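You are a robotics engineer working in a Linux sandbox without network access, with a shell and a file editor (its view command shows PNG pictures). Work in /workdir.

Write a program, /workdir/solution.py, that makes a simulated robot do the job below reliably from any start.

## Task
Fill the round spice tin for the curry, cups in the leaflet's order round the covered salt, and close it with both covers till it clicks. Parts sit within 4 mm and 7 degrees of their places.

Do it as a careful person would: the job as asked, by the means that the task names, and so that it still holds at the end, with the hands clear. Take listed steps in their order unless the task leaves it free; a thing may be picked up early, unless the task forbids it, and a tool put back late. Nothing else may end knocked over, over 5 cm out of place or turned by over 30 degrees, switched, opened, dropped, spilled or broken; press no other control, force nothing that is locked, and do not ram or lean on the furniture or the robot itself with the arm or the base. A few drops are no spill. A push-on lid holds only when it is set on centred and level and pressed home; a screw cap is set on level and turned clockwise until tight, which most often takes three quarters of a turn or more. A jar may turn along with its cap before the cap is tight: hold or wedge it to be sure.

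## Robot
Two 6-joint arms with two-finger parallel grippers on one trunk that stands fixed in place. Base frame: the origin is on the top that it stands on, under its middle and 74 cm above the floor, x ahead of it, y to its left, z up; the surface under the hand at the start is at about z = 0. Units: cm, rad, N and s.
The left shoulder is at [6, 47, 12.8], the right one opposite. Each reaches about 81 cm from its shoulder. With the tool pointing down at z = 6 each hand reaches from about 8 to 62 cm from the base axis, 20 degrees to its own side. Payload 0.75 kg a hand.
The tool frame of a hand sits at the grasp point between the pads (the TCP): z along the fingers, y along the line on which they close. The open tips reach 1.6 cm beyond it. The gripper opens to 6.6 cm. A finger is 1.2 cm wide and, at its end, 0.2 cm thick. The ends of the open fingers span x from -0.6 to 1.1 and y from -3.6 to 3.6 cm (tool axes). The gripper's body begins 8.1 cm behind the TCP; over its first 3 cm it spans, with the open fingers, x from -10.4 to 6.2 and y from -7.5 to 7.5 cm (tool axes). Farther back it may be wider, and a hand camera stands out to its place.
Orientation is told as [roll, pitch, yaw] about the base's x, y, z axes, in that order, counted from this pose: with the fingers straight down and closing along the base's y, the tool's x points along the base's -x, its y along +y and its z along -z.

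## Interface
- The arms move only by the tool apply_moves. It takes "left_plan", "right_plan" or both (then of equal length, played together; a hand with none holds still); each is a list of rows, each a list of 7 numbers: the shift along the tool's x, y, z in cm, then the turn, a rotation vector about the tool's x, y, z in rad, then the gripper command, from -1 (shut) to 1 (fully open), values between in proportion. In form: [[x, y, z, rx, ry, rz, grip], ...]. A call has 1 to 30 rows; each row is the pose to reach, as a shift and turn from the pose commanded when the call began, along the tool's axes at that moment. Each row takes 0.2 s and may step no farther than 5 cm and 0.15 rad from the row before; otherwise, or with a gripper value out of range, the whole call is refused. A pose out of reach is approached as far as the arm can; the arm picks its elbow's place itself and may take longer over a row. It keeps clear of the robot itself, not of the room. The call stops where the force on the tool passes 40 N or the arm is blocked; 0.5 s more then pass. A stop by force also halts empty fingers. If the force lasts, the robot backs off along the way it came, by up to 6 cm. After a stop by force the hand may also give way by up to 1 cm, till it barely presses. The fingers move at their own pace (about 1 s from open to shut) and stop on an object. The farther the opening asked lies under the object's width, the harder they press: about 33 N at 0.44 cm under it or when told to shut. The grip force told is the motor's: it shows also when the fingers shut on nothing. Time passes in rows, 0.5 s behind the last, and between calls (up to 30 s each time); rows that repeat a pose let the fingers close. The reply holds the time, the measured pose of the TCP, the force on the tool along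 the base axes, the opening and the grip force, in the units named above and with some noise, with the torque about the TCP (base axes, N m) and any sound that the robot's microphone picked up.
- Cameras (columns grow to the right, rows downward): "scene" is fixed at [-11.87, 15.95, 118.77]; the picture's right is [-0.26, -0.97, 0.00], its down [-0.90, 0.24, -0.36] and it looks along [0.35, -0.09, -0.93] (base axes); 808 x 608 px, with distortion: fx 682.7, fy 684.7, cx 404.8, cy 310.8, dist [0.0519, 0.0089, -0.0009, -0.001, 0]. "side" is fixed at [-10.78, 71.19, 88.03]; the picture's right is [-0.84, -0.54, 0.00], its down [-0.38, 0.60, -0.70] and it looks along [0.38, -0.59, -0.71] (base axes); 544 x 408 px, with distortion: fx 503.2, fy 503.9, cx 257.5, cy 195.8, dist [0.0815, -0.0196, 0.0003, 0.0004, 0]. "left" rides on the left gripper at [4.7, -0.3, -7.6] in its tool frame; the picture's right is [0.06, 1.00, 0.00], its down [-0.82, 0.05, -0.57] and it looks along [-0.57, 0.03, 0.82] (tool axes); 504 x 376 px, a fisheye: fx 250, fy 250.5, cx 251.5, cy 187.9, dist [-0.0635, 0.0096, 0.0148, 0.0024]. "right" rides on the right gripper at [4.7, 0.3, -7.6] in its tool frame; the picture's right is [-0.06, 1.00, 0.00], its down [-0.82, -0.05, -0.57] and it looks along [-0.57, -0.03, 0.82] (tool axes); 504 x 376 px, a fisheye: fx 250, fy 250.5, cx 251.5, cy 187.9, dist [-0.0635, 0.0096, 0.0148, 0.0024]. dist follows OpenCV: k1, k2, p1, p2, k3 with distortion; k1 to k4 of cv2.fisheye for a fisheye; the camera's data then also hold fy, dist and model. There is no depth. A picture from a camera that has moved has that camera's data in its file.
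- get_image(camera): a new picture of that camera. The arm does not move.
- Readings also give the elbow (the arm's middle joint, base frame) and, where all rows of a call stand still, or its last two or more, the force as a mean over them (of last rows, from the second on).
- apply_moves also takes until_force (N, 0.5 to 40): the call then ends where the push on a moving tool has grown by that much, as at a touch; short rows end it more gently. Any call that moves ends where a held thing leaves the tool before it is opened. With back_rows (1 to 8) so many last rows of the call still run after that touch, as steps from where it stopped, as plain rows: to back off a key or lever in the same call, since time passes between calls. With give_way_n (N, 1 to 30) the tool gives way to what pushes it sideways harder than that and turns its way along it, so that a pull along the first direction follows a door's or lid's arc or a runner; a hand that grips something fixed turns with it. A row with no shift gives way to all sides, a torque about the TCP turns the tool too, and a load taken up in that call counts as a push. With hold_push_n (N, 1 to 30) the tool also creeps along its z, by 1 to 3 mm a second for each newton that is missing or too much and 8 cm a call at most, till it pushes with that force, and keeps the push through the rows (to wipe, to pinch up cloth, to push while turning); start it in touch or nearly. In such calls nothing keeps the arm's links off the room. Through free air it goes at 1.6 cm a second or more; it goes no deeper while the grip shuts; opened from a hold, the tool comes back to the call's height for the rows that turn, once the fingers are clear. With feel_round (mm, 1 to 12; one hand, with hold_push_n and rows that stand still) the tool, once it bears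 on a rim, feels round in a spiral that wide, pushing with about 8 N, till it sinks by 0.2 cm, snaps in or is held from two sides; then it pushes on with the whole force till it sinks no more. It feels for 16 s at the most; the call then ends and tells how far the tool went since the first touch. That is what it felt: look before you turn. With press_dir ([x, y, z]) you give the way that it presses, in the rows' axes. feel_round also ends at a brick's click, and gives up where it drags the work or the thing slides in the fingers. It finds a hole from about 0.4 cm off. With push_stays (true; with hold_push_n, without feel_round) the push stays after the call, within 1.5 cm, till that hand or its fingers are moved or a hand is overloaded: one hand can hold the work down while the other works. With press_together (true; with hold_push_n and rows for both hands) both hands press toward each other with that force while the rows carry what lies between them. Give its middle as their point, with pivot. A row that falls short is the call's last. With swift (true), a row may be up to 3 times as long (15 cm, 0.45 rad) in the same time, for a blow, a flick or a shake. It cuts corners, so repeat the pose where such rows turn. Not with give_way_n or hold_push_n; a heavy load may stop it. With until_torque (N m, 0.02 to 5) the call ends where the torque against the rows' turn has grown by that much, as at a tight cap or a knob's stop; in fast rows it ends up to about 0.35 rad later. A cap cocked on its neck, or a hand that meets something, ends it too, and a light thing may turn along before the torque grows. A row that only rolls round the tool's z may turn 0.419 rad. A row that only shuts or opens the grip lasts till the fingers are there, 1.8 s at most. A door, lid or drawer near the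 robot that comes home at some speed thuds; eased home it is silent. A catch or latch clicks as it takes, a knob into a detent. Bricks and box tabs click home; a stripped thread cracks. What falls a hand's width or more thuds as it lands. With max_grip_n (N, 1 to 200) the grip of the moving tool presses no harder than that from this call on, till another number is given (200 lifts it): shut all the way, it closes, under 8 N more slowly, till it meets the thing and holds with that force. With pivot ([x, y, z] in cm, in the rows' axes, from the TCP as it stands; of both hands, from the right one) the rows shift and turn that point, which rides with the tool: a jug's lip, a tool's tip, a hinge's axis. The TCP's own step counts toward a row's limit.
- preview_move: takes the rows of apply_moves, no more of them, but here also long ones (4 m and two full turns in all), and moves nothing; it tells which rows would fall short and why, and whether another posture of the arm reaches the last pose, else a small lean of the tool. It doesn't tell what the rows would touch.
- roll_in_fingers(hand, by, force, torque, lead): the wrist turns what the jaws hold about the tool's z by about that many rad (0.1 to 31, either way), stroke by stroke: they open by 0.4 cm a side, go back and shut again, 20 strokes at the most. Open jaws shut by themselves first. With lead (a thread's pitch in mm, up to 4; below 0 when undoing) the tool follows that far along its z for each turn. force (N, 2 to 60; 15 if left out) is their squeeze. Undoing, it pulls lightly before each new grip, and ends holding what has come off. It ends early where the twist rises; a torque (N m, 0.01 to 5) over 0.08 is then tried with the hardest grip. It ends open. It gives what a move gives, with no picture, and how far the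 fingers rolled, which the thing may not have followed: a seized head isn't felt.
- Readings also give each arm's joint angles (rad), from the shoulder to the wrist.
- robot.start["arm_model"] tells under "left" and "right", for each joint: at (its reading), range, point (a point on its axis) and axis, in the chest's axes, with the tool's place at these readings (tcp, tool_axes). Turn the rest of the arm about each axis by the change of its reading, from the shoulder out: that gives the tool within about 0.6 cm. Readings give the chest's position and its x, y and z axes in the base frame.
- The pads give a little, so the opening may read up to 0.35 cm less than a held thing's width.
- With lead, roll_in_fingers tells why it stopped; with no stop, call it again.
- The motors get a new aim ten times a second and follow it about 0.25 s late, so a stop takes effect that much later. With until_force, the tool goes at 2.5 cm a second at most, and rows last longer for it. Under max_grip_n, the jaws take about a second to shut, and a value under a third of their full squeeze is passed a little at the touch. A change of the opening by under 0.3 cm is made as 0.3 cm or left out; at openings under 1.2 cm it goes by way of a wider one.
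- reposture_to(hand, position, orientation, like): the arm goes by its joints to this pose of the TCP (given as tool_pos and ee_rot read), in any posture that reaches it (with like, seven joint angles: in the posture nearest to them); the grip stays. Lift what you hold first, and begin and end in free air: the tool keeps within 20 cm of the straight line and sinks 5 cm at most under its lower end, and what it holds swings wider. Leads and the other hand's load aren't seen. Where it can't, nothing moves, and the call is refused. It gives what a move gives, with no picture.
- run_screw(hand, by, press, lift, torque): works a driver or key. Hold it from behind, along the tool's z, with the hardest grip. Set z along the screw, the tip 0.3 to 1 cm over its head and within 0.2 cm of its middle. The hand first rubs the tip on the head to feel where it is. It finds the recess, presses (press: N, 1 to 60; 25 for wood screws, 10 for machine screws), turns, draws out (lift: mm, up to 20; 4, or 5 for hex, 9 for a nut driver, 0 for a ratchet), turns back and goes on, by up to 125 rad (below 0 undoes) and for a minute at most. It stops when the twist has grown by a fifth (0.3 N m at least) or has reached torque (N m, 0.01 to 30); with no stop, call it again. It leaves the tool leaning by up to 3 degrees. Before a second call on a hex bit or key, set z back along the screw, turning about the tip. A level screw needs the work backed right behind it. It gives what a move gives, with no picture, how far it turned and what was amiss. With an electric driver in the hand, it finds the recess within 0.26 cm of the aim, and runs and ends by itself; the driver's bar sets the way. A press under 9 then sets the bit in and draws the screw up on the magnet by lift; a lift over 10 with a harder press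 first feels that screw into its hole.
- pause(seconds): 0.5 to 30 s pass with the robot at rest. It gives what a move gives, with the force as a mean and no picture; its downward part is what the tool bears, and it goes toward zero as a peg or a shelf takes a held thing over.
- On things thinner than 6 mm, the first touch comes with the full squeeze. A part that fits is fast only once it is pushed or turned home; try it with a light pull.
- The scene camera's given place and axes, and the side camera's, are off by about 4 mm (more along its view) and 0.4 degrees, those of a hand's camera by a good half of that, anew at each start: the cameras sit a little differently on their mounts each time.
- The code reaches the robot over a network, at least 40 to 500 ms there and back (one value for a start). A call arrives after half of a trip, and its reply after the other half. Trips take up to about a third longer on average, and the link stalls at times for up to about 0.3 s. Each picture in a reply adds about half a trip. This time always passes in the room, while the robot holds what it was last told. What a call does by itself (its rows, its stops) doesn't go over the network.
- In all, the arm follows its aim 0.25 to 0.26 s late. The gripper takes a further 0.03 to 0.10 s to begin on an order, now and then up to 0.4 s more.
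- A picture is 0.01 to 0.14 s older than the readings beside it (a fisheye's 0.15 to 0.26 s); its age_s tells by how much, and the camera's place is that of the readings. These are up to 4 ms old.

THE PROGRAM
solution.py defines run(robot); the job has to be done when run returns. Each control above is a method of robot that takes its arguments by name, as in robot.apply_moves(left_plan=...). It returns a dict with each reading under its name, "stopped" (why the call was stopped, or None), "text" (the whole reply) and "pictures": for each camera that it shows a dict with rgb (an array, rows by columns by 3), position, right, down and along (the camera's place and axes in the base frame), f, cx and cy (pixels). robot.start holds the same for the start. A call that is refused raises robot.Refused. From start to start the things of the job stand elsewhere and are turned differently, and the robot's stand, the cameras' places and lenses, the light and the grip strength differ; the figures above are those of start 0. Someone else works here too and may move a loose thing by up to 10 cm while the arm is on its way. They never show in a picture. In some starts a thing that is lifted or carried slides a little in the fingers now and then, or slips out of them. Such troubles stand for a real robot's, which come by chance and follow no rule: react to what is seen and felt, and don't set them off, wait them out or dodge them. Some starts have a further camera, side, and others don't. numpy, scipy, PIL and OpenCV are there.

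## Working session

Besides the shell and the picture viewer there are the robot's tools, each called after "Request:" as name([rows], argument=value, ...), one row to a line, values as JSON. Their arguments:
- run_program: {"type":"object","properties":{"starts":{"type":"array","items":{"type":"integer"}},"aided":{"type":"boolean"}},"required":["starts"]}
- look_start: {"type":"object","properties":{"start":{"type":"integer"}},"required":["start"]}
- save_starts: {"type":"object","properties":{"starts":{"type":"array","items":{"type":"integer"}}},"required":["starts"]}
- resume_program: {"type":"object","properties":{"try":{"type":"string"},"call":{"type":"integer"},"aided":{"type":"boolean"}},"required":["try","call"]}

Start 0 reads:
time_s: 0.0
left_tool_pos: [30.68, 17.8, 29.23]
left_ee_rot: [0.009, 0.007, 0.0]
left_contact_force: [0.0, 0.1, 0.8]
left_ft_torque: [0.0, -0.02, 0.0]
left_opening: 6.6
left_grasp_force: 0.0
left_joint angles: [0.869, 0.115, 0.0, 1.211, 0.0, 1.827, 0.867]
left_elbow: [12.01, 39.91, 41.92]
right_tool_pos: [33.83, -10.49, 22.42]
right_ee_rot: [-0.011, 0.009, 0.002]
right_contact_force: [-0.1, 0.5, 0.6]
right_ft_torque: [0.0, 0.0, 0.0]
right_opening: 6.6
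right_grasp_force: 0.0
right_joint angles: [0.92, 0.372, 0.0, 1.073, 0.002, 1.712, 0.916]
right_elbow: [16.0, -33.89, 38.59]
chest position: [-0.01, 0.01, 12.79]
chest axes: [[1.0, -0.0002, 0.0], [0.0002, 1.0, 0.0], [0.0, 0.0, 1.0]]
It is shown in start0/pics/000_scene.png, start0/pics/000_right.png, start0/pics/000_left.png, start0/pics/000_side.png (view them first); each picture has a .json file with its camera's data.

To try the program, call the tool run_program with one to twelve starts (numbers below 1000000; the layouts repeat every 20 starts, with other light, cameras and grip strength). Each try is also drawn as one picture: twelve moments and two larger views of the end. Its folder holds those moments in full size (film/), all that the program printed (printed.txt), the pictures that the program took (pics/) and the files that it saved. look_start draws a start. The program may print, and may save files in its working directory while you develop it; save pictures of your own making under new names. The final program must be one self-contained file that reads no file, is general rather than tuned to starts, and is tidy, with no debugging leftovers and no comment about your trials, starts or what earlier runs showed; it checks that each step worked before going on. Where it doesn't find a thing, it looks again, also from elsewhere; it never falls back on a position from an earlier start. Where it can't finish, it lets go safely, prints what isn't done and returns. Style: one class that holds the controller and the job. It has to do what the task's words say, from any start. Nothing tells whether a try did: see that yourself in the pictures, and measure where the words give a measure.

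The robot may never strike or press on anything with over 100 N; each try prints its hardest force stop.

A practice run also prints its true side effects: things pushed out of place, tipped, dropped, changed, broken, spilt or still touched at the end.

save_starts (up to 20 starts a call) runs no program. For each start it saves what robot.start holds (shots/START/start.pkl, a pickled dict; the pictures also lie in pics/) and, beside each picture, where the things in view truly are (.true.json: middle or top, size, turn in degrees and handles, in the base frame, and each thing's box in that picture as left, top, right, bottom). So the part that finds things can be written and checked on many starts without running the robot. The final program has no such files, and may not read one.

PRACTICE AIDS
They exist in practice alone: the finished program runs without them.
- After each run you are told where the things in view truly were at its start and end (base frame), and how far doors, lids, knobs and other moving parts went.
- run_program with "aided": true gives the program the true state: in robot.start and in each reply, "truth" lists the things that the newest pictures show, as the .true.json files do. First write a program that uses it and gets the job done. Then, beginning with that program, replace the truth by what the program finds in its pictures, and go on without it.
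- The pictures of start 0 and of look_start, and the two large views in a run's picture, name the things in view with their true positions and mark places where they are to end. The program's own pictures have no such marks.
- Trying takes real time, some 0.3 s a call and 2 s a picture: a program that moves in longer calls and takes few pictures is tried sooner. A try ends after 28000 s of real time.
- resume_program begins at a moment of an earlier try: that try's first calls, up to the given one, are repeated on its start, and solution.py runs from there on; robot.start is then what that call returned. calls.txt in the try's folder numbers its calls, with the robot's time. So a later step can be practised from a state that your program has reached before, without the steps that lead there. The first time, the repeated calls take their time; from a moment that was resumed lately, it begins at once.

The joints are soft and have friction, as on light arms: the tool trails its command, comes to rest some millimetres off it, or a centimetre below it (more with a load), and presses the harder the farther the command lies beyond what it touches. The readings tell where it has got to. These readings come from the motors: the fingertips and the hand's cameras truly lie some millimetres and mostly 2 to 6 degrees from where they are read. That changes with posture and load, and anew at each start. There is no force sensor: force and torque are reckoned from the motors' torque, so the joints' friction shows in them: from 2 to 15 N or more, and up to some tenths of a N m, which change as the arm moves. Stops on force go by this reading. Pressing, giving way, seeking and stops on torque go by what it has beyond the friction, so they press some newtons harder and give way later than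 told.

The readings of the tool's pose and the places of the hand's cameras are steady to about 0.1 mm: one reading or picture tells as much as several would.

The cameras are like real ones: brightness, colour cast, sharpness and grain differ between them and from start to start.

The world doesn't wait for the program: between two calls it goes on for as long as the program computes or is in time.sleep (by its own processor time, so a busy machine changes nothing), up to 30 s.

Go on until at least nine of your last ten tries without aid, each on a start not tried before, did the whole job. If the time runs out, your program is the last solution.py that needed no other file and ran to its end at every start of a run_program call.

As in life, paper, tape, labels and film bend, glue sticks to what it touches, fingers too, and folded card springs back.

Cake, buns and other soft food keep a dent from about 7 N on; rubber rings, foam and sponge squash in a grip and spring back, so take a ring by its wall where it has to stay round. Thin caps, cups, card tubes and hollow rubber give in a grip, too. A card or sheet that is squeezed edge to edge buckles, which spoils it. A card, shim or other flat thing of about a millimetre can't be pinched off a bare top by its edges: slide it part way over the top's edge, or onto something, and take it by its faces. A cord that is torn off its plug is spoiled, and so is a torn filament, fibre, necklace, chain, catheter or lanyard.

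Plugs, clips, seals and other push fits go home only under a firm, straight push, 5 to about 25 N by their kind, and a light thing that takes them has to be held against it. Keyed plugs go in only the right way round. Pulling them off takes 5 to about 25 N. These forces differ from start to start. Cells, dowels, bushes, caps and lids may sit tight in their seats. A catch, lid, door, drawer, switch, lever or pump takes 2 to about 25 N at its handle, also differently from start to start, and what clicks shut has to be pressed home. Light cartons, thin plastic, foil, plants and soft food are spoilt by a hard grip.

```bash
cd /workdir; ls -laR . | head -50; cat start0/pics/*.json; nproc; free -g; python3 -c "import cv2, numpy, scipy; print(cv2.__version__, numpy.__version__, scipy.__version__)"; python3 --version
```

```text
.:
total 16
drwxr-xr-x  4 agent agent 4096 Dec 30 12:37 .
drwxr-xr-x 22 root  root  4096 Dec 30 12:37 ..
drwxr-xr-x  2 agent agent 4096 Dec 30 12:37 pics
drwxr-xr-x  3 agent agent 4096 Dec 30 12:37 start0

./pics:
total 8
drwxr-xr-x 2 agent agent 4096 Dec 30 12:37 .
drwxr-xr-x 4 agent agent 4096 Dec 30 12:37 ..

./start0:
total 12
drwxr-xr-x 3 agent agent 4096 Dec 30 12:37 .
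drwxr-xr-x 4 agent agent 4096 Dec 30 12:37 ..
drwxr-xr-x 2 agent agent 4096 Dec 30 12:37 pics

./start0/pics:
total 1408
drwxr-xr-x 2 agent agent   4096 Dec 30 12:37 .
drwxr-xr-x 3 agent agent   4096 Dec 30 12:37 ..
-rw-r--r-- 1 agent agent    270 Jan  1  1970 000_left.json
-rw-r--r-- 1 agent agent 245672 Jan  1  1970 000_left.png
-rw-r--r-- 1 agent agent    273 Jan  1  1970 000_right.json
-rw-r--r-- 1 agent agent 297911 Jan  1  1970 000_right.png
-rw-r--r-- 1 agent agent    276 Jan  1  1970 000_scene.json
-rw-r--r-- 1 agent agent 599563 Jan  1  1970 000_scene.png
-rw-r--r-- 1 agent agent    275 Jan  1  1970 000_side.json
-rw-r--r-- 1 agent agent 268901 Jan  1  1970 000_side.png
{"position": [26.08, 17.5, 36.76], "right": [-0.0602, 0.9982, 0.0091], "down": [0.8214, 0.0443, 0.5687], "along": [0.5672, 0.0418, -0.8226], "f": 250.0, "cx": 251.5, "cy": 187.9, "fy": 250.5, "dist": [-0.0635, 0.0096, 0.0148, 0.0024], "model": "fisheye", "age_s": 0.233}{"position": [29.18, -10.13, 30.05], "right": [0.0578, 0.9982, -0.011], "down": [0.8225, -0.0414, 0.5673], "along": [0.5659, -0.0418, -0.8234], "f": 250.0, "cx": 251.5, "cy": 187.9, "fy": 250.5, "dist": [-0.0635, 0.0096, 0.0148, 0.0024], "model": "fisheye", "age_s": 0.176}{"position": [-11.87, 15.95, 118.77], "right": [-0.2556, -0.9668, 0.0], "down": [-0.9015, 0.2383, -0.3614], "along": [0.3494, -0.0924, -0.9324], "f": 682.7, "cx": 404.8, "cy": 310.8, "fy": 684.7, "dist": [0.0519, 0.0089, -0.0009, -0.001, 0], "model": "radial", "age_s": 0.054}{"position": [-10.78, 71.19, 88.03], "right": [-0.8434, -0.5374, 0.0], "down": [-0.3814, 0.5986, -0.7045], "along": [0.3785, -0.5941, -0.7097], "f": 503.2, "cx": 257.5, "cy": 195.8, "fy": 503.9, "dist": [0.0815, -0.0196, 0.0003, 0.0004, 0], "model": "radial", "age_s": 0.093}2
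               total        used        free      shared  buff/cache   available
Mem:               3           0           3           0           0           3
Swap:              0           0           0
4.12.0 2.3.5 1.16.1
Python 3.13.15
```

View /workdir/start0/pics/000_scene.png

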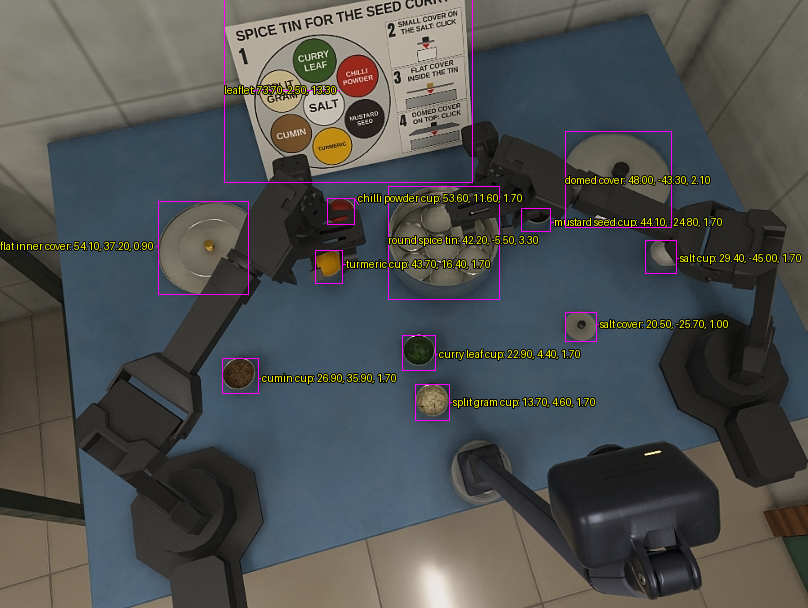

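View /workdir/start0/pics/000_right.png

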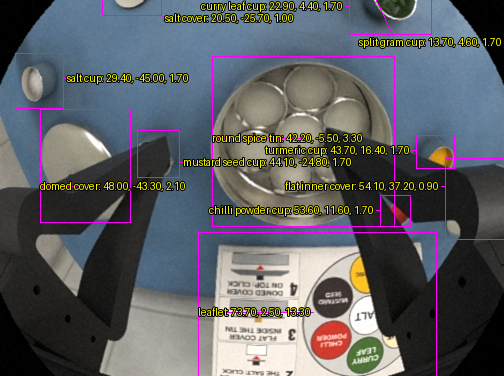

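View /workdir/start0/pics/000_left.png

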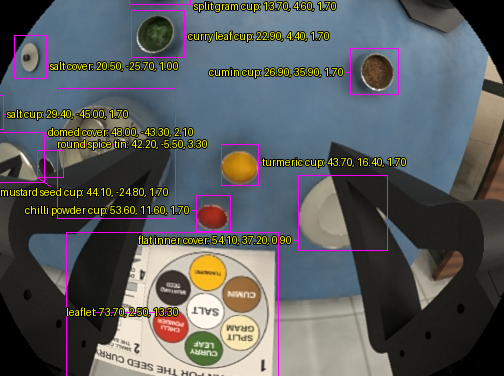

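View /workdir/start0/pics/000_side.png

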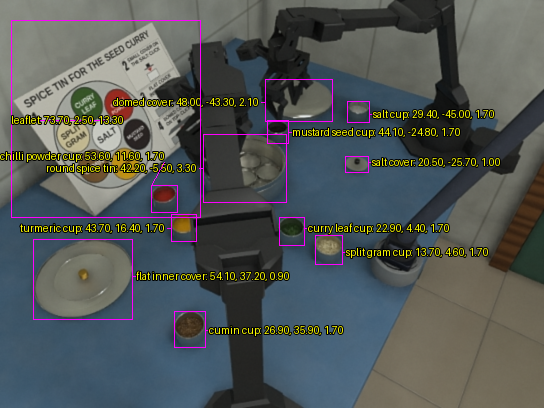

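Request:
save_starts(starts=[0,1,2,3,4,5,6,7,8,9,10,11,12,13,14,15,16,17,18,19])

```text
shots/0: start.pkl, pics/000_scene.true.json, pics/000_right.true.json, pics/000_left.true.json, pics/000_side.true.json
shots/1: start.pkl, pics/000_scene.true.json, pics/000_right.true.json, pics/000_left.true.json, pics/000_side.true.json
shots/2: start.pkl, pics/000_scene.true.json, pics/000_right.true.json, pics/000_left.true.json, pics/000_side.true.json
shots/3: start.pkl, pics/000_scene.true.json, pics/000_right.true.json, pics/000_left.true.json, pics/000_side.true.json
shots/4: start.pkl, pics/000_scene.true.json, pics/000_right.true.json, pics/000_left.true.json, pics/000_side.true.json
shots/5: start.pkl, pics/000_scene.true.json, pics/000_right.true.json, pics/000_left.true.json, pics/000_side.true.json
shots/6: start.pkl, pics/000_scene.true.json, pics/000_right.true.json, pics/000_left.true.json, pics/000_side.true.json
shots/7: start.pkl, pics/000_scene.true.json, pics/000_right.true.json, pics/000_left.true.json, pics/000_side.true.json
shots/8: start.pkl, pics/000_scene.true.json, pics/000_right.true.json, pics/000_left.true.json, pics/000_side.true.json
shots/9: start.pkl, pics/000_scene.true.json, pics/000_right.true.json, pics/000_left.true.json, pics/000_side.true.json
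shots/10: start.pkl, pics/000_scene.true.json, pics/000_right.true.json, pics/000_left.true.json, pics/000_side.true.json
shots/11: start.pkl, pics/000_scene.true.json, pics/000_right.true.json, pics/000_left.true.json, pics/000_side.true.json
shots/12: start.pkl, pics/000_scene.true.json, pics/000_right.true.json, pics/000_left.true.json, pics/000_side.true.json
shots/13: start.pkl, pics/000_scene.true.json, pics/000_right.true.json, pics/000_left.true.json, pics/000_side.true.json
shots/14: start.pkl, pics/000_scene.true.json, pics/000_right.true.json, pics/000_left.true.json, pics/000_side.true.json
shots/15: start.pkl, pics/000_scene.true.json, pics/000_right.true.json, pics/000_left.true.json, pics/000_side.true.json
shots/16: start.pkl, pics/000_scene.true.json, pics/000_right.true.json, pics/000_left.true.json, pics/000_side.true.json
shots/17: start.pkl, pics/000_scene.true.json, pics/000_right.true.json, pics/000_left.true.json, pics/000_side.true.json
shots/18: start.pkl, pics/000_scene.true.json, pics/000_right.true.json, pics/000_left.true.json, pics/000_side.true.json
shots/19: start.pkl, pics/000_scene.true.json, pics/000_right.true.json, pics/000_left.true.json, pics/000_side.true.json
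```

```bash
cd /workdir; ls -R . | head -60
```

```text
.:
pics
shots
start0

./pics:

./shots:
0
1
10
11
12
13
14
15
16
17
18
19
2
3
4
5
6
7
8
9

./shots/0:
pics
start.pkl

./shots/0/pics:
000_left.json
000_left.png
000_left.true.json
000_right.json
000_right.png
000_right.true.json
000_scene.json
000_scene.png
000_scene.true.json
000_side.json
000_side.png
000_side.true.json

./shots/1:
pics
start.pkl

./shots/1/pics:
000_left.json
000_left.png
000_left.true.json
000_right.json
000_right.png
000_right.true.json
000_scene.json
000_scene.png
```

```bash
cd /workdir; cat shots/0/pics/000_scene.true.json; echo; python3 -c "
import pickle
d=pickle.load(open('shots/0/start.pkl','rb'))
for k,v in d.items():
    if k=='pictures':
        for c,p in v.items(): print(c,{a:(b.shape if a=='rgb' else b) for a,b in p.items()})
    else: print(k,':',v)
"
```

```text
{"time_s": 0.0, "things": [{"name": "round spice tin", "centre": [42.2, -5.5, 3.3], "size": [20.4, 20.4, 6.6], "yaw": -98.0, "tilt": 0, "foot_top_z": [0.0, 6.6], "box": [388, 186, 499, 299]}, {"name": "salt cup", "centre": [29.4, -45.0, 1.7], "size": [5.6, 5.6, 3.4], "yaw": -91.0, "tilt": 0, "foot_top_z": [0.0, 3.4], "box": [645, 240, 676, 273]}, {"name": "turmeric cup", "centre": [43.7, 16.4, 1.7], "size": [5.6, 5.6, 3.4], "yaw": 50.0, "tilt": 0, "foot_top_z": [0.0, 3.4], "box": [315, 250, 342, 283]}, {"name": "mustard seed cup", "centre": [44.1, -24.8, 1.7], "size": [5.6, 5.6, 3.4], "yaw": 138.0, "tilt": 0, "foot_top_z": [0.0, 3.4], "box": [521, 208, 550, 231]}, {"name": "chilli powder cup", "centre": [53.6, 11.6, 1.7], "size": [5.6, 5.6, 3.4], "yaw": -23.0, "tilt": 0, "foot_top_z": [0.0, 3.4], "box": [327, 198, 354, 224]}, {"name": "curry leaf cup", "centre": [22.9, 4.4, 1.7], "size": [5.6, 5.6, 3.4], "yaw": 158.0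, "tilt": 0, "foot_top_z": [0.0, 3.4], "box": [402, 335, 435, 370]}, {"name": "split gram cup", "centre": [13.7, 4.6, 1.7], "size": [5.6, 5.6, 3.4], "yaw": -75.0, "tilt": 0, "foot_top_z": [0.0, 3.4], "box": [415, 384, 449, 420]}, {"name": "cumin cup", "centre": [26.9, 35.9, 1.7], "size": [5.6, 5.6, 3.4], "yaw": 81.0, "tilt": 0, "foot_top_z": [0.0, 3.4], "box": [222, 358, 258, 393]}, {"name": "flat inner cover", "centre": [54.1, 37.2, 0.9], "size": [19.6, 19.6, 1.7], "yaw": 85.0, "tilt": 0, "foot_top_z": [0.0, 1.7], "box": [158, 201, 248, 294]}, {"name": "salt cover", "centre": [20.5, -25.7, 1.0], "size": [5.6, 5.6, 1.9], "yaw": 158.0, "tilt": 0, "foot_top_z": [0.0, 1.9], "box": [565, 312, 596, 341]}, {"name": "domed cover", "centre": [48.0, -43.3, 2.1], "size": [21.2, 21.2, 4.2], "yaw": -165.0, "tilt": 0, "foot_top_z": [0.0, 4.3], "box": [565, 131, 671, 227]}, {"name": "leaflet", "centre": [73.7, 2.5, 13.3], "size": [42.0, 19.3, 26.5], "yaw": -91.0, "tilt": 0, "foot_top_z": [0.0, 26.5], "box": [224, -3, 472, 182]}]}
stopped : None
text : time_s: 0.0
left_tool_pos: [30.68, 17.8, 29.23]
left_ee_rot: [0.009, 0.007, 0.0]
left_contact_force: [0.0, 0.1, 0.8]
left_ft_torque: [0.0, -0.02, 0.0]
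left_opening: 6.6
left_grasp_force: 0.0
left_joint angles: [0.869, 0.115, 0.0, 1.211, 0.0, 1.827, 0.867]
left_elbow: [12.01, 39.91, 41.92]
right_tool_pos: [33.83, -10.49, 22.42]
right_ee_rot: [-0.011, 0.009, 0.002]
right_contact_force: [-0.1, 0.5, 0.6]
right_ft_torque: [0.0, 0.0, 0.0]
right_opening: 6.6
right_grasp_force: 0.0
right_joint angles: [0.92, 0.372, 0.0, 1.073, 0.002, 1.712, 0.916]
right_elbow: [16.0, -33.89, 38.59]
chest position: [-0.01, 0.01, 12.79]
chest axes: [[1.0, -0.0002, 0.0], [0.0002, 1.0, 0.0], [0.0, 0.0, 1.0]]
time_s : 0.0
left_tool_pos : [30.68, 17.8, 29.23]
left_ee_rot : [0.009, 0.007, 0.0]
left_contact_force : [0.0, 0.1, 0.8]
left_ft_torque : [0.0, -0.02, 0.0]
left_opening : 6.6
left_grasp_force : 0.0
left_joint angles : [0.869, 0.115, 0.0, 1.211, 0.0, 1.827, 0.867]
left_elbow : [12.01, 39.91, 41.92]
right_tool_pos : [33.83, -10.49, 22.42]
right_ee_rot : [-0.011, 0.009, 0.002]
right_contact_force : [-0.1, 0.5, 0.6]
right_ft_torque : [0.0, 0.0, 0.0]
right_opening : 6.6
right_grasp_force : 0.0
right_joint angles : [0.92, 0.372, 0.0, 1.073, 0.002, 1.712, 0.916]
right_elbow : [16.0, -33.89, 38.59]
chest position : [-0.01, 0.01, 12.79]
chest axes : [[1.0, -0.0002, 0.0], [0.0002, 1.0, 0.0], [0.0, 0.0, 1.0]]
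scene {'position': array([-11.87,  15.95, 118.77]), 'right': array([-0.2556, -0.9668,  0.    ]), 'down': array([-0.9015,  0.2383, -0.3614]), 'along': array([ 0.3494, -0.0924, -0.9324]), 'f': 682.7, 'cx': 404.8, 'cy': 310.8, 'fy': 684.7, 'dist': array([ 0.0519,  0.0089, -0.0009, -0.001 ,  0.    ]), 'model': 'radial', 'age_s': 0.054, 'rgb': (608, 808, 3)}
right {'position': array([ 29.18, -10.13,  30.05]), 'right': array([ 0.0578,  0.9982, -0.011 ]), 'down': array([ 0.8225, -0.0414,  0.5673]), 'along': array([ 0.5659, -0.0418, -0.8234]), 'f': 250.0, 'cx': 251.5, 'cy': 187.9, 'fy': 250.5, 'dist': array([-0.0635,  0.0096,  0.0148,  0.0024]), 'model': 'fisheye', 'age_s': 0.176, 'rgb': (376, 504, 3)}
left {'position': array([26.08, 17.5 , 36.76]), 'right': array([-0.0602,  0.9982,  0.0091]), 'down': array([0.8214, 0.0443, 0.5687]), 'along': array([ 0.5672,  0.0418, -0.8226]), 'f': 250.0, 'cx': 251.5, 'cy': 187.9, 'fy': 250.5, 'dist': array([-0.0635,  0.0096,  0.0148,  0.0024]), 'model': 'fisheye', 'age_s': 0.233, 'rgb': (376, 504, 3)}
side {'position': array([-10.78,  71.19,  88.03]), 'right': array([-0.8434, -0.5374,  0.    ]), 'down': array([-0.3814,  0.5986, -0.7045]), 'along': array([ 0.3785, -0.5941, -0.7097]), 'f': 503.2, 'cx': 257.5, 'cy': 195.8, 'fy': 503.9, 'dist': array([ 0.0815, -0.0196,  0.0003,  0.0004,  0.    ]), 'model': 'radial', 'age_s': 0.093, 'rgb': (408, 544, 3)}
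arm_model : {'left': {'at': [0.86882, 0.11484, 0.0, 1.21178, 0.0007, 1.82736, 0.86813], 'range': [[-3.05433, 3.05433], [-1.81514, 1.22173], [0.0, 0.0], [0.03491, 3.10669], [-3.05433, 3.05433], [-1.8326, 2.19911], [-3.05433, 3.05433]], 'point': [[6.0, 47.0, -4.8], [6.0, 47.0, 0.0], [6.0, 47.0, 0.0], [12.04, 39.86, 29.12], [24.57, 25.04, 33.96], [30.84, 17.63, 36.38], [30.75, 17.73, 25.91]], 'axis': [[0.0, 0.0, -1.0], [0.7635, 0.6457, 0.0], [0.0, 0.0, 0.0], [0.7635, 0.6457, 0.0], [-0.6266, 0.7409, -0.2419], [0.7637, 0.6456, -0.0007], [0.0084, -0.0089, 0.9999]], 'slides': [False, False, False, False, False, False, False], 'tcp': [30.68, 17.81, 16.41], 'tool_axes': [[-1.0, 0.0001, 0.0076], [0.0001, 1.0, 0.0089], [-0.0076, 0.0089, -0.9999]]}, 'right': {'at': [0.91892, 0.37088, 0.0, 1.07268, 0.00175, 1.71199, 0.917], 'range': [[-3.05433, 3.05433], [-1.81514, 1.22173], [0.0, 0.0], [0.03491, 3.10669], [-3.05433, 3.05433], [-1.8326, 2.19911], [-3.05433, 3.05433]], 'point': [[6.0, -47.0, -4.8], [6.0, -47.0, 0.0], [6.0, -47.0, 0.0], [15.96, -33.94, 25.8], [28.0, -18.17, 28.34], [34.02, -10.29, 29.61], [33.91, -10.39, 19.14]], 'axis': [[0.0, 0.0, 1.0], [-0.795, 0.6067, 0.0], [0.0, 0.0, 0.0], [-0.795, 0.6067, 0.0], [0.6017, 0.7885, 0.1269], [-0.7951, 0.6065, 0.0017], [-0.0098, -0.0101, -0.9999]], 'slides': [False, False, False, False, False, False, False], 'tcp': [33.83, -10.49, 9.64], 'tool_axes': [[-1.0, -0.0013, 0.009], [-0.0014, 0.9999, -0.0101], [-0.009, -0.0101, -0.9999]]}}
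```

View /workdir/shots/0/pics/000_scene.png

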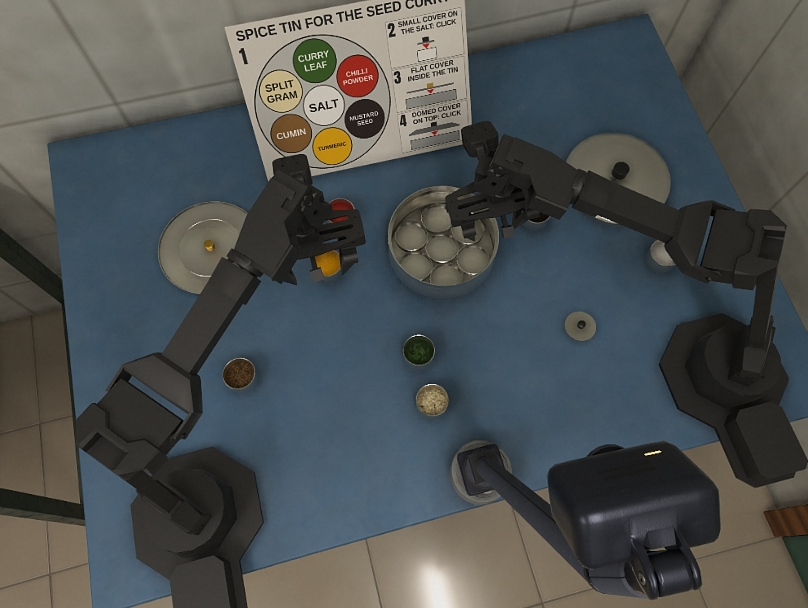

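```bash
cd /workdir; mkdir -p tmp; cat > tmp/mont.py <<'E'
import cv2, numpy as np, json,glob
for g in range(5):
    ims=[cv2.imread(f'shots/{s}/pics/000_scene.png') for s in range(g*4,g*4+4)]
    print([i.shape for i in ims])
    ims=[cv2.resize(i,(808,608)) for i in ims]
    cv2.imwrite(f'tmp/m{g}.png',np.vstack([np.hstack(ims[:2]),np.hstack(ims[2:])]))
for s in range(20):
    T={}
    for f in glob.glob(f'shots/{s}/pics/*.true.json'):
        for t in json.load(open(f))['things']: T[t['name']]=t
    print(s, len(glob.glob(f'shots/{s}/pics/*.png')))
    print('  ', '; '.join(f"{n}: {t['centre'][:2]} {t['size'][0]}/{t['size'][2]}"+(f" y{t['yaw']}" if n in('round spice tin','leaflet') else '') for n,t in T.items()))
E
python3 tmp/mont.py
```

```text
[(608, 808, 3), (608, 808, 3), (608, 808, 3), (608, 808, 3)]
[(608, 808, 3), (608, 808, 3), (608, 808, 3), (608, 808, 3)]
[(608, 808, 3), (608, 808, 3), (608, 808, 3), (608, 808, 3)]
[(608, 808, 3), (608, 808, 3), (608, 808, 3), (608, 808, 3)]
[(608, 808, 3), (608, 808, 3), (608, 808, 3), (608, 808, 3)]
0 4
   round spice tin: [42.2, -5.5] 20.4/6.6 y-98.0; salt cup: [29.4, -45.0] 5.6/3.4; turmeric cup: [43.7, 16.4] 5.6/3.4; mustard seed cup: [44.1, -24.8] 5.6/3.4; chilli powder cup: [53.6, 11.6] 5.6/3.4; curry leaf cup: [22.9, 4.4] 5.6/3.4; split gram cup: [13.7, 4.6] 5.6/3.4; cumin cup: [26.9, 35.9] 5.6/3.4; flat inner cover: [54.1, 37.2] 19.6/1.7; salt cover: [20.5, -25.7] 5.6/1.9; domed cover: [48.0, -43.3] 21.2/4.2; leaflet: [73.7, 2.5] 42.0/26.5 y-91.0
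1 4
   round spice tin: [46.6, 11.7] 20.4/6.6 y-110.0; salt cup: [23.8, 18.0] 5.6/3.4; turmeric cup: [17.4, 27.2] 5.6/3.4; mustard seed cup: [20.7, -14.1] 5.6/3.4; chilli powder cup: [34.9, 36.7] 5.6/3.4; curry leaf cup: [8.0, 32.3] 5.6/3.4; split gram cup: [51.5, -8.4] 5.6/3.4; cumin cup: [33.5, 54.1] 5.6/3.4; flat inner cover: [52.0, 42.5] 19.6/1.7; salt cover: [26.4, 5.3] 5.6/1.9; domed cover: [44.5, -26.8] 21.2/4.2
2 4
   round spice tin: [32.9, -5.2] 20.4/6.6 y-88.0; salt cup: [14.3, -1.5] 5.6/3.4; turmeric cup: [27.1, 11.0] 5.6/3.4; mustard seed cup: [12.2, -12.2] 5.6/3.4; chilli powder cup: [49.3, 8.8] 5.6/3.4; curry leaf cup: [21.3, 29.0] 5.6/3.4; split gram cup: [30.9, -24.2] 5.6/3.4; cumin cup: [9.9, 25.0] 5.6/3.4; flat inner cover: [45.9, 33.5] 19.6/1.7; salt cover: [44.6, -23.9] 5.6/1.9; domed cover: [39.3, -43.2] 21.2/4.2; leaflet: [67.7, -10.9] 42.0/26.5 y-92.0
3 4
   round spice tin: [43.0, 6.1] 20.4/6.6 y7.0; salt cup: [24.8, -14.5] 5.6/3.4; turmeric cup: [21.0, 0.5] 5.6/3.4; mustard seed cup: [36.4, -15.5] 5.6/3.4; chilli powder cup: [3.2, 13.8] 5.6/3.4; curry leaf cup: [24.8, 10.5] 5.6/3.4; split gram cup: [45.8, -22.2] 5.6/3.4; cumin cup: [14.8, 11.3] 5.6/3.4; flat inner cover: [42.4, 33.5] 19.6/1.7; salt cover: [15.6, -35.3] 5.6/1.9; domed cover: [48.6, -45.6] 21.2/4.2; leaflet: [68.3, -1.6] 42.0/26.5 y-89.0
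4 4
   round spice tin: [40.0, 0.0] 20.4/6.6 y-90.0; salt cup: [44.9, -17.2] 5.6/3.4; turmeric cup: [52.0, 16.2] 5.6/3.4; mustard seed cup: [56.2, 4.8] 5.6/3.4; chilli powder cup: [16.8, 2.4] 5.6/3.4; curry leaf cup: [28.1, 18.7] 5.6/3.4; split gram cup: [17.0, -7.3] 5.6/3.4; cumin cup: [24.7, 39.6] 5.6/3.4; flat inner cover: [60.2, 36.2] 19.6/1.7; salt cover: [32.3, -27.7] 5.6/1.9; domed cover: [55.0, -38.4] 21.2/4.2; leaflet: [72.4, 0.0] 42.0/26.5 y-90.0
5 4
   round spice tin: [37.3, 5.0] 20.4/6.6 y-89.0; salt cup: [21.0, -7.5] 5.6/3.4; turmeric cup: [28.1, 23.7] 5.6/3.4; mustard seed cup: [31.5, -13.0] 5.6/3.4; chilli powder cup: [11.6, 25.7] 5.6/3.4; curry leaf cup: [11.9, 9.9] 5.6/3.4; split gram cup: [42.9, -11.9] 5.6/3.4; cumin cup: [46.7, 20.8] 5.6/3.4; flat inner cover: [42.1, 43.1] 19.6/1.7; salt cover: [7.7, -25.3] 5.6/1.9; domed cover: [36.4, -34.5] 21.2/4.2; leaflet: [63.4, -7.0] 42.0/26.5 y-87.0
6 4
   round spice tin: [35.0, -10.0] 20.4/6.6 y-90.0; salt cup: [16.8, -9.2] 5.6/3.4; turmeric cup: [30.4, 6.5] 5.6/3.4; mustard seed cup: [17.3, -20.9] 5.6/3.4; chilli powder cup: [13.3, 10.7] 5.6/3.4; curry leaf cup: [19.7, -0.4] 5.6/3.4; split gram cup: [39.6, -29.0] 5.6/3.4; cumin cup: [13.1, 21.4] 5.6/3.4; flat inner cover: [37.6, 32.3] 19.6/1.7; salt cover: [25.0, -42.0] 5.6/1.9; domed cover: [55.7, -51.3] 21.2/4.2; leaflet: [65.6, -11.2] 42.0/26.5 y-90.0
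7 4
   round spice tin: [38.6, -0.9] 20.4/6.6 y-82.0; salt cup: [19.8, -21.0] 5.6/3.4; turmeric cup: [21.6, 8.2] 5.6/3.4; mustard seed cup: [16.4, -33.6] 5.6/3.4; chilli powder cup: [56.7, 3.3] 5.6/3.4; curry leaf cup: [19.3, 26.3] 5.6/3.4; split gram cup: [35.2, -19.6] 5.6/3.4; cumin cup: [25.2, 17.6] 5.6/3.4; flat inner cover: [40.0, 41.6] 19.6/1.7; salt cover: [18.1, -9.6] 5.6/1.9; domed cover: [52.0, -37.5] 21.2/4.2; leaflet: [72.9, 1.2] 42.0/26.5 y-88.0
8 4
   round spice tin: [31.8, 1.6] 20.4/6.6 y180.0; salt cup: [20.9, -19.7] 5.6/3.4; turmeric cup: [13.6, 7.6] 5.6/3.4; mustard seed cup: [39.1, -14.7] 5.6/3.4; chilli powder cup: [22.8, 18.6] 5.6/3.4; curry leaf cup: [-3.6, 33.3] 5.6/3.4; split gram cup: [10.9, -0.6] 5.6/3.4; cumin cup: [20.3, 37.6] 5.6/3.4; flat inner cover: [39.1, 28.3] 19.6/1.7; salt cover: [20.5, -33.9] 5.6/1.9; domed cover: [39.5, -35.2] 21.2/4.2; leaflet: [62.3, 2.1] 42.0/26.5 y-88.0
9 4
   round spice tin: [18.6, -10.7] 20.4/6.6 y-86.0; salt cup: [15.9, -31.3] 5.6/3.4; turmeric cup: [11.9, 12.5] 5.6/3.4; mustard seed cup: [33.6, -50.5] 5.6/3.4; chilli powder cup: [32.6, 24.0] 5.6/3.4; curry leaf cup: [23.1, 18.1] 5.6/3.4; split gram cup: [54.3, -10.7] 5.6/3.4; cumin cup: [51.0, 2.5] 5.6/3.4; flat inner cover: [58.4, 32.5] 19.6/1.7; salt cover: [34.8, -23.8] 5.6/1.9; domed cover: [51.5, -47.3] 21.2/4.2; leaflet: [71.8, -10.6] 42.0/26.5 y-87.0
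10 4
   round spice tin: [38.9, 0.2] 20.4/6.6 y-89.0; salt cup: [32.1, -16.9] 5.6/3.4; turmeric cup: [40.7, 18.3] 5.6/3.4; mustard seed cup: [51.9, -16.5] 5.6/3.4; chilli powder cup: [9.9, 4.6] 5.6/3.4; curry leaf cup: [19.6, 9.3] 5.6/3.4; split gram cup: [16.6, -23.1] 5.6/3.4; cumin cup: [31.5, 22.3] 5.6/3.4; flat inner cover: [37.9, 38.8] 19.6/1.7; salt cover: [26.1, -40.3] 5.6/1.9; domed cover: [47.9, -40.8] 21.2/4.2; leaflet: [67.0, 6.3] 42.0/26.5 y-88.0
11 4
   round spice tin: [47.3, -0.8] 20.4/6.6 y-102.0; salt cup: [35.8, -24.6] 5.6/3.4; turmeric cup: [51.0, 18.2] 5.6/3.4; mustard seed cup: [25.9, -23.8] 5.6/3.4; chilli powder cup: [15.8, 29.8] 5.6/3.4; curry leaf cup: [29.5, -7.2] 5.6/3.4; split gram cup: [17.3, -7.6] 5.6/3.4; cumin cup: [20.1, 9.0] 5.6/3.4; flat inner cover: [47.5, 39.1] 19.6/1.7; salt cover: [23.5, -39.2] 5.6/1.9; domed cover: [45.5, -43.4] 21.2/4.2; leaflet: [71.6, 0.0] 42.0/26.5 y-90.0
12 4
   round spice tin: [42.8, 14.3] 20.4/6.6 y-50.0; salt cup: [27.6, -8.9] 5.6/3.4; turmeric cup: [20.5, 13.1] 5.6/3.4; mustard seed cup: [56.0, -4.9] 5.6/3.4; chilli powder cup: [9.8, 17.5] 5.6/3.4; curry leaf cup: [19.4, 0.3] 5.6/3.4; split gram cup: [15.1, -11.0] 5.6/3.4; cumin cup: [28.5, 55.7] 5.6/3.4; flat inner cover: [52.6, 49.4] 19.6/1.7; salt cover: [12.1, -21.6] 5.6/1.9; domed cover: [47.3, -24.8] 21.2/4.2; leaflet: [74.0, 8.9] 42.0/26.5 y-90.0
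13 4
   round spice tin: [42.2, -0.7] 20.4/6.6 y-97.0; salt cup: [27.0, -36.8] 5.6/3.4; turmeric cup: [27.6, 42.9] 5.6/3.4; mustard seed cup: [23.2, -5.8] 5.6/3.4; chilli powder cup: [16.9, 19.0] 5.6/3.4; curry leaf cup: [29.4, 30.9] 5.6/3.4; split gram cup: [24.7, 4.0] 5.6/3.4; cumin cup: [51.1, 15.4] 5.6/3.4; flat inner cover: [51.9, 39.2] 19.6/1.7; salt cover: [41.2, -18.5] 5.6/1.9; domed cover: [43.9, -43.5] 21.2/4.2; leaflet: [70.8, -7.1] 42.0/26.5 y-95.0
14 4
   round spice tin: [36.4, -6.9] 20.4/6.6 y-177.0; salt cup: [12.9, -8.9] 5.6/3.4; turmeric cup: [41.8, 13.9] 5.6/3.4; mustard seed cup: [15.8, 6.4] 5.6/3.4; chilli powder cup: [24.5, 45.3] 5.6/3.4; curry leaf cup: [27.3, 20.9] 5.6/3.4; split gram cup: [17.6, -22.2] 5.6/3.4; cumin cup: [25.0, 30.6] 5.6/3.4; flat inner cover: [48.0, 46.7] 19.6/1.7; salt cover: [19.0, -38.1] 5.6/1.9; domed cover: [40.8, -36.3] 21.2/4.2; leaflet: [60.6, 10.6] 42.0/26.5 y-84.0
15 4
   round spice tin: [36.3, -1.4] 20.4/6.6 y-88.0; salt cup: [25.0, -24.6] 5.6/3.4; turmeric cup: [34.1, 16.4] 5.6/3.4; mustard seed cup: [53.6, -9.9] 5.6/3.4; chilli powder cup: [14.9, 2.0] 5.6/3.4; curry leaf cup: [43.3, 15.7] 5.6/3.4; split gram cup: [15.3, -10.8] 5.6/3.4; cumin cup: [13.1, 24.2] 5.6/3.4; flat inner cover: [41.8, 36.7] 19.6/1.7; salt cover: [36.9, -38.9] 5.6/1.9; domed cover: [59.5, -36.8] 21.2/4.2; leaflet: [70.4, 0.7] 42.0/26.5 y-92.0
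16 4
   round spice tin: [40.0, 0.0] 20.4/6.6 y-90.0; salt cup: [28.1, -43.1] 5.6/3.4; turmeric cup: [56.3, -2.8] 5.6/3.4; mustard seed cup: [12.1, -20.3] 5.6/3.4; chilli powder cup: [12.4, 32.5] 5.6/3.4; curry leaf cup: [21.7, -3.2] 5.6/3.4; split gram cup: [49.8, -17.0] 5.6/3.4; cumin cup: [22.1, 21.8] 5.6/3.4; flat inner cover: [41.6, 32.4] 19.6/1.7; salt cover: [24.2, -12.8] 5.6/1.9; domed cover: [51.4, -40.4] 21.2/4.2; leaflet: [73.9, 1.3] 42.0/26.5 y-90.0
17 4
   round spice tin: [37.1, -3.6] 20.4/6.6 y-179.0; salt cup: [16.6, -21.6] 5.6/3.4; turmeric cup: [46.2, 11.6] 5.6/3.4; mustard seed cup: [19.2, 1.3] 5.6/3.4; chilli powder cup: [25.5, 29.2] 5.6/3.4; curry leaf cup: [31.2, 12.8] 5.6/3.4; split gram cup: [27.4, -44.0] 5.6/3.4; cumin cup: [8.4, 31.8] 5.6/3.4; flat inner cover: [54.3, 40.2] 19.6/1.7; salt cover: [19.7, -30.3] 5.6/1.9; domed cover: [46.7, -28.0] 21.2/4.2; leaflet: [71.9, -1.3] 42.0/26.5 y-91.0
18 4
   round spice tin: [41.5, -1.5] 20.4/6.6 y-88.0; salt cup: [14.6, -30.9] 5.6/3.4; turmeric cup: [34.3, 17.8] 5.6/3.4; mustard seed cup: [24.7, -14.4] 5.6/3.4; chilli powder cup: [19.8, 16.6] 5.6/3.4; curry leaf cup: [20.8, 5.8] 5.6/3.4; split gram cup: [17.6, -4.6] 5.6/3.4; cumin cup: [31.1, 28.3] 5.6/3.4; flat inner cover: [41.2, 48.9] 19.6/1.7; salt cover: [38.5, -18.1] 5.6/1.9; domed cover: [52.3, -43.0] 21.2/4.2; leaflet: [69.9, -0.8] 42.0/26.5 y-96.0
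19 4
   round spice tin: [33.4, 7.3] 20.4/6.6 y5.0; salt cup: [14.8, -33.2] 5.6/3.4; turmeric cup: [50.0, 1.5] 5.6/3.4; mustard seed cup: [15.6, 7.8] 5.6/3.4; chilli powder cup: [38.3, 26.5] 5.6/3.4; curry leaf cup: [8.1, 29.8] 5.6/3.4; split gram cup: [7.9, -21.1] 5.6/3.4; cumin cup: [25.2, 35.1] 5.6/3.4; flat inner cover: [43.4, 44.7] 19.6/1.7; salt cover: [22.6, -9.8] 5.6/1.9; domed cover: [47.7, -38.6] 21.2/4.2; leaflet: [67.7, 8.3] 42.0/26.5 y-86.0
```

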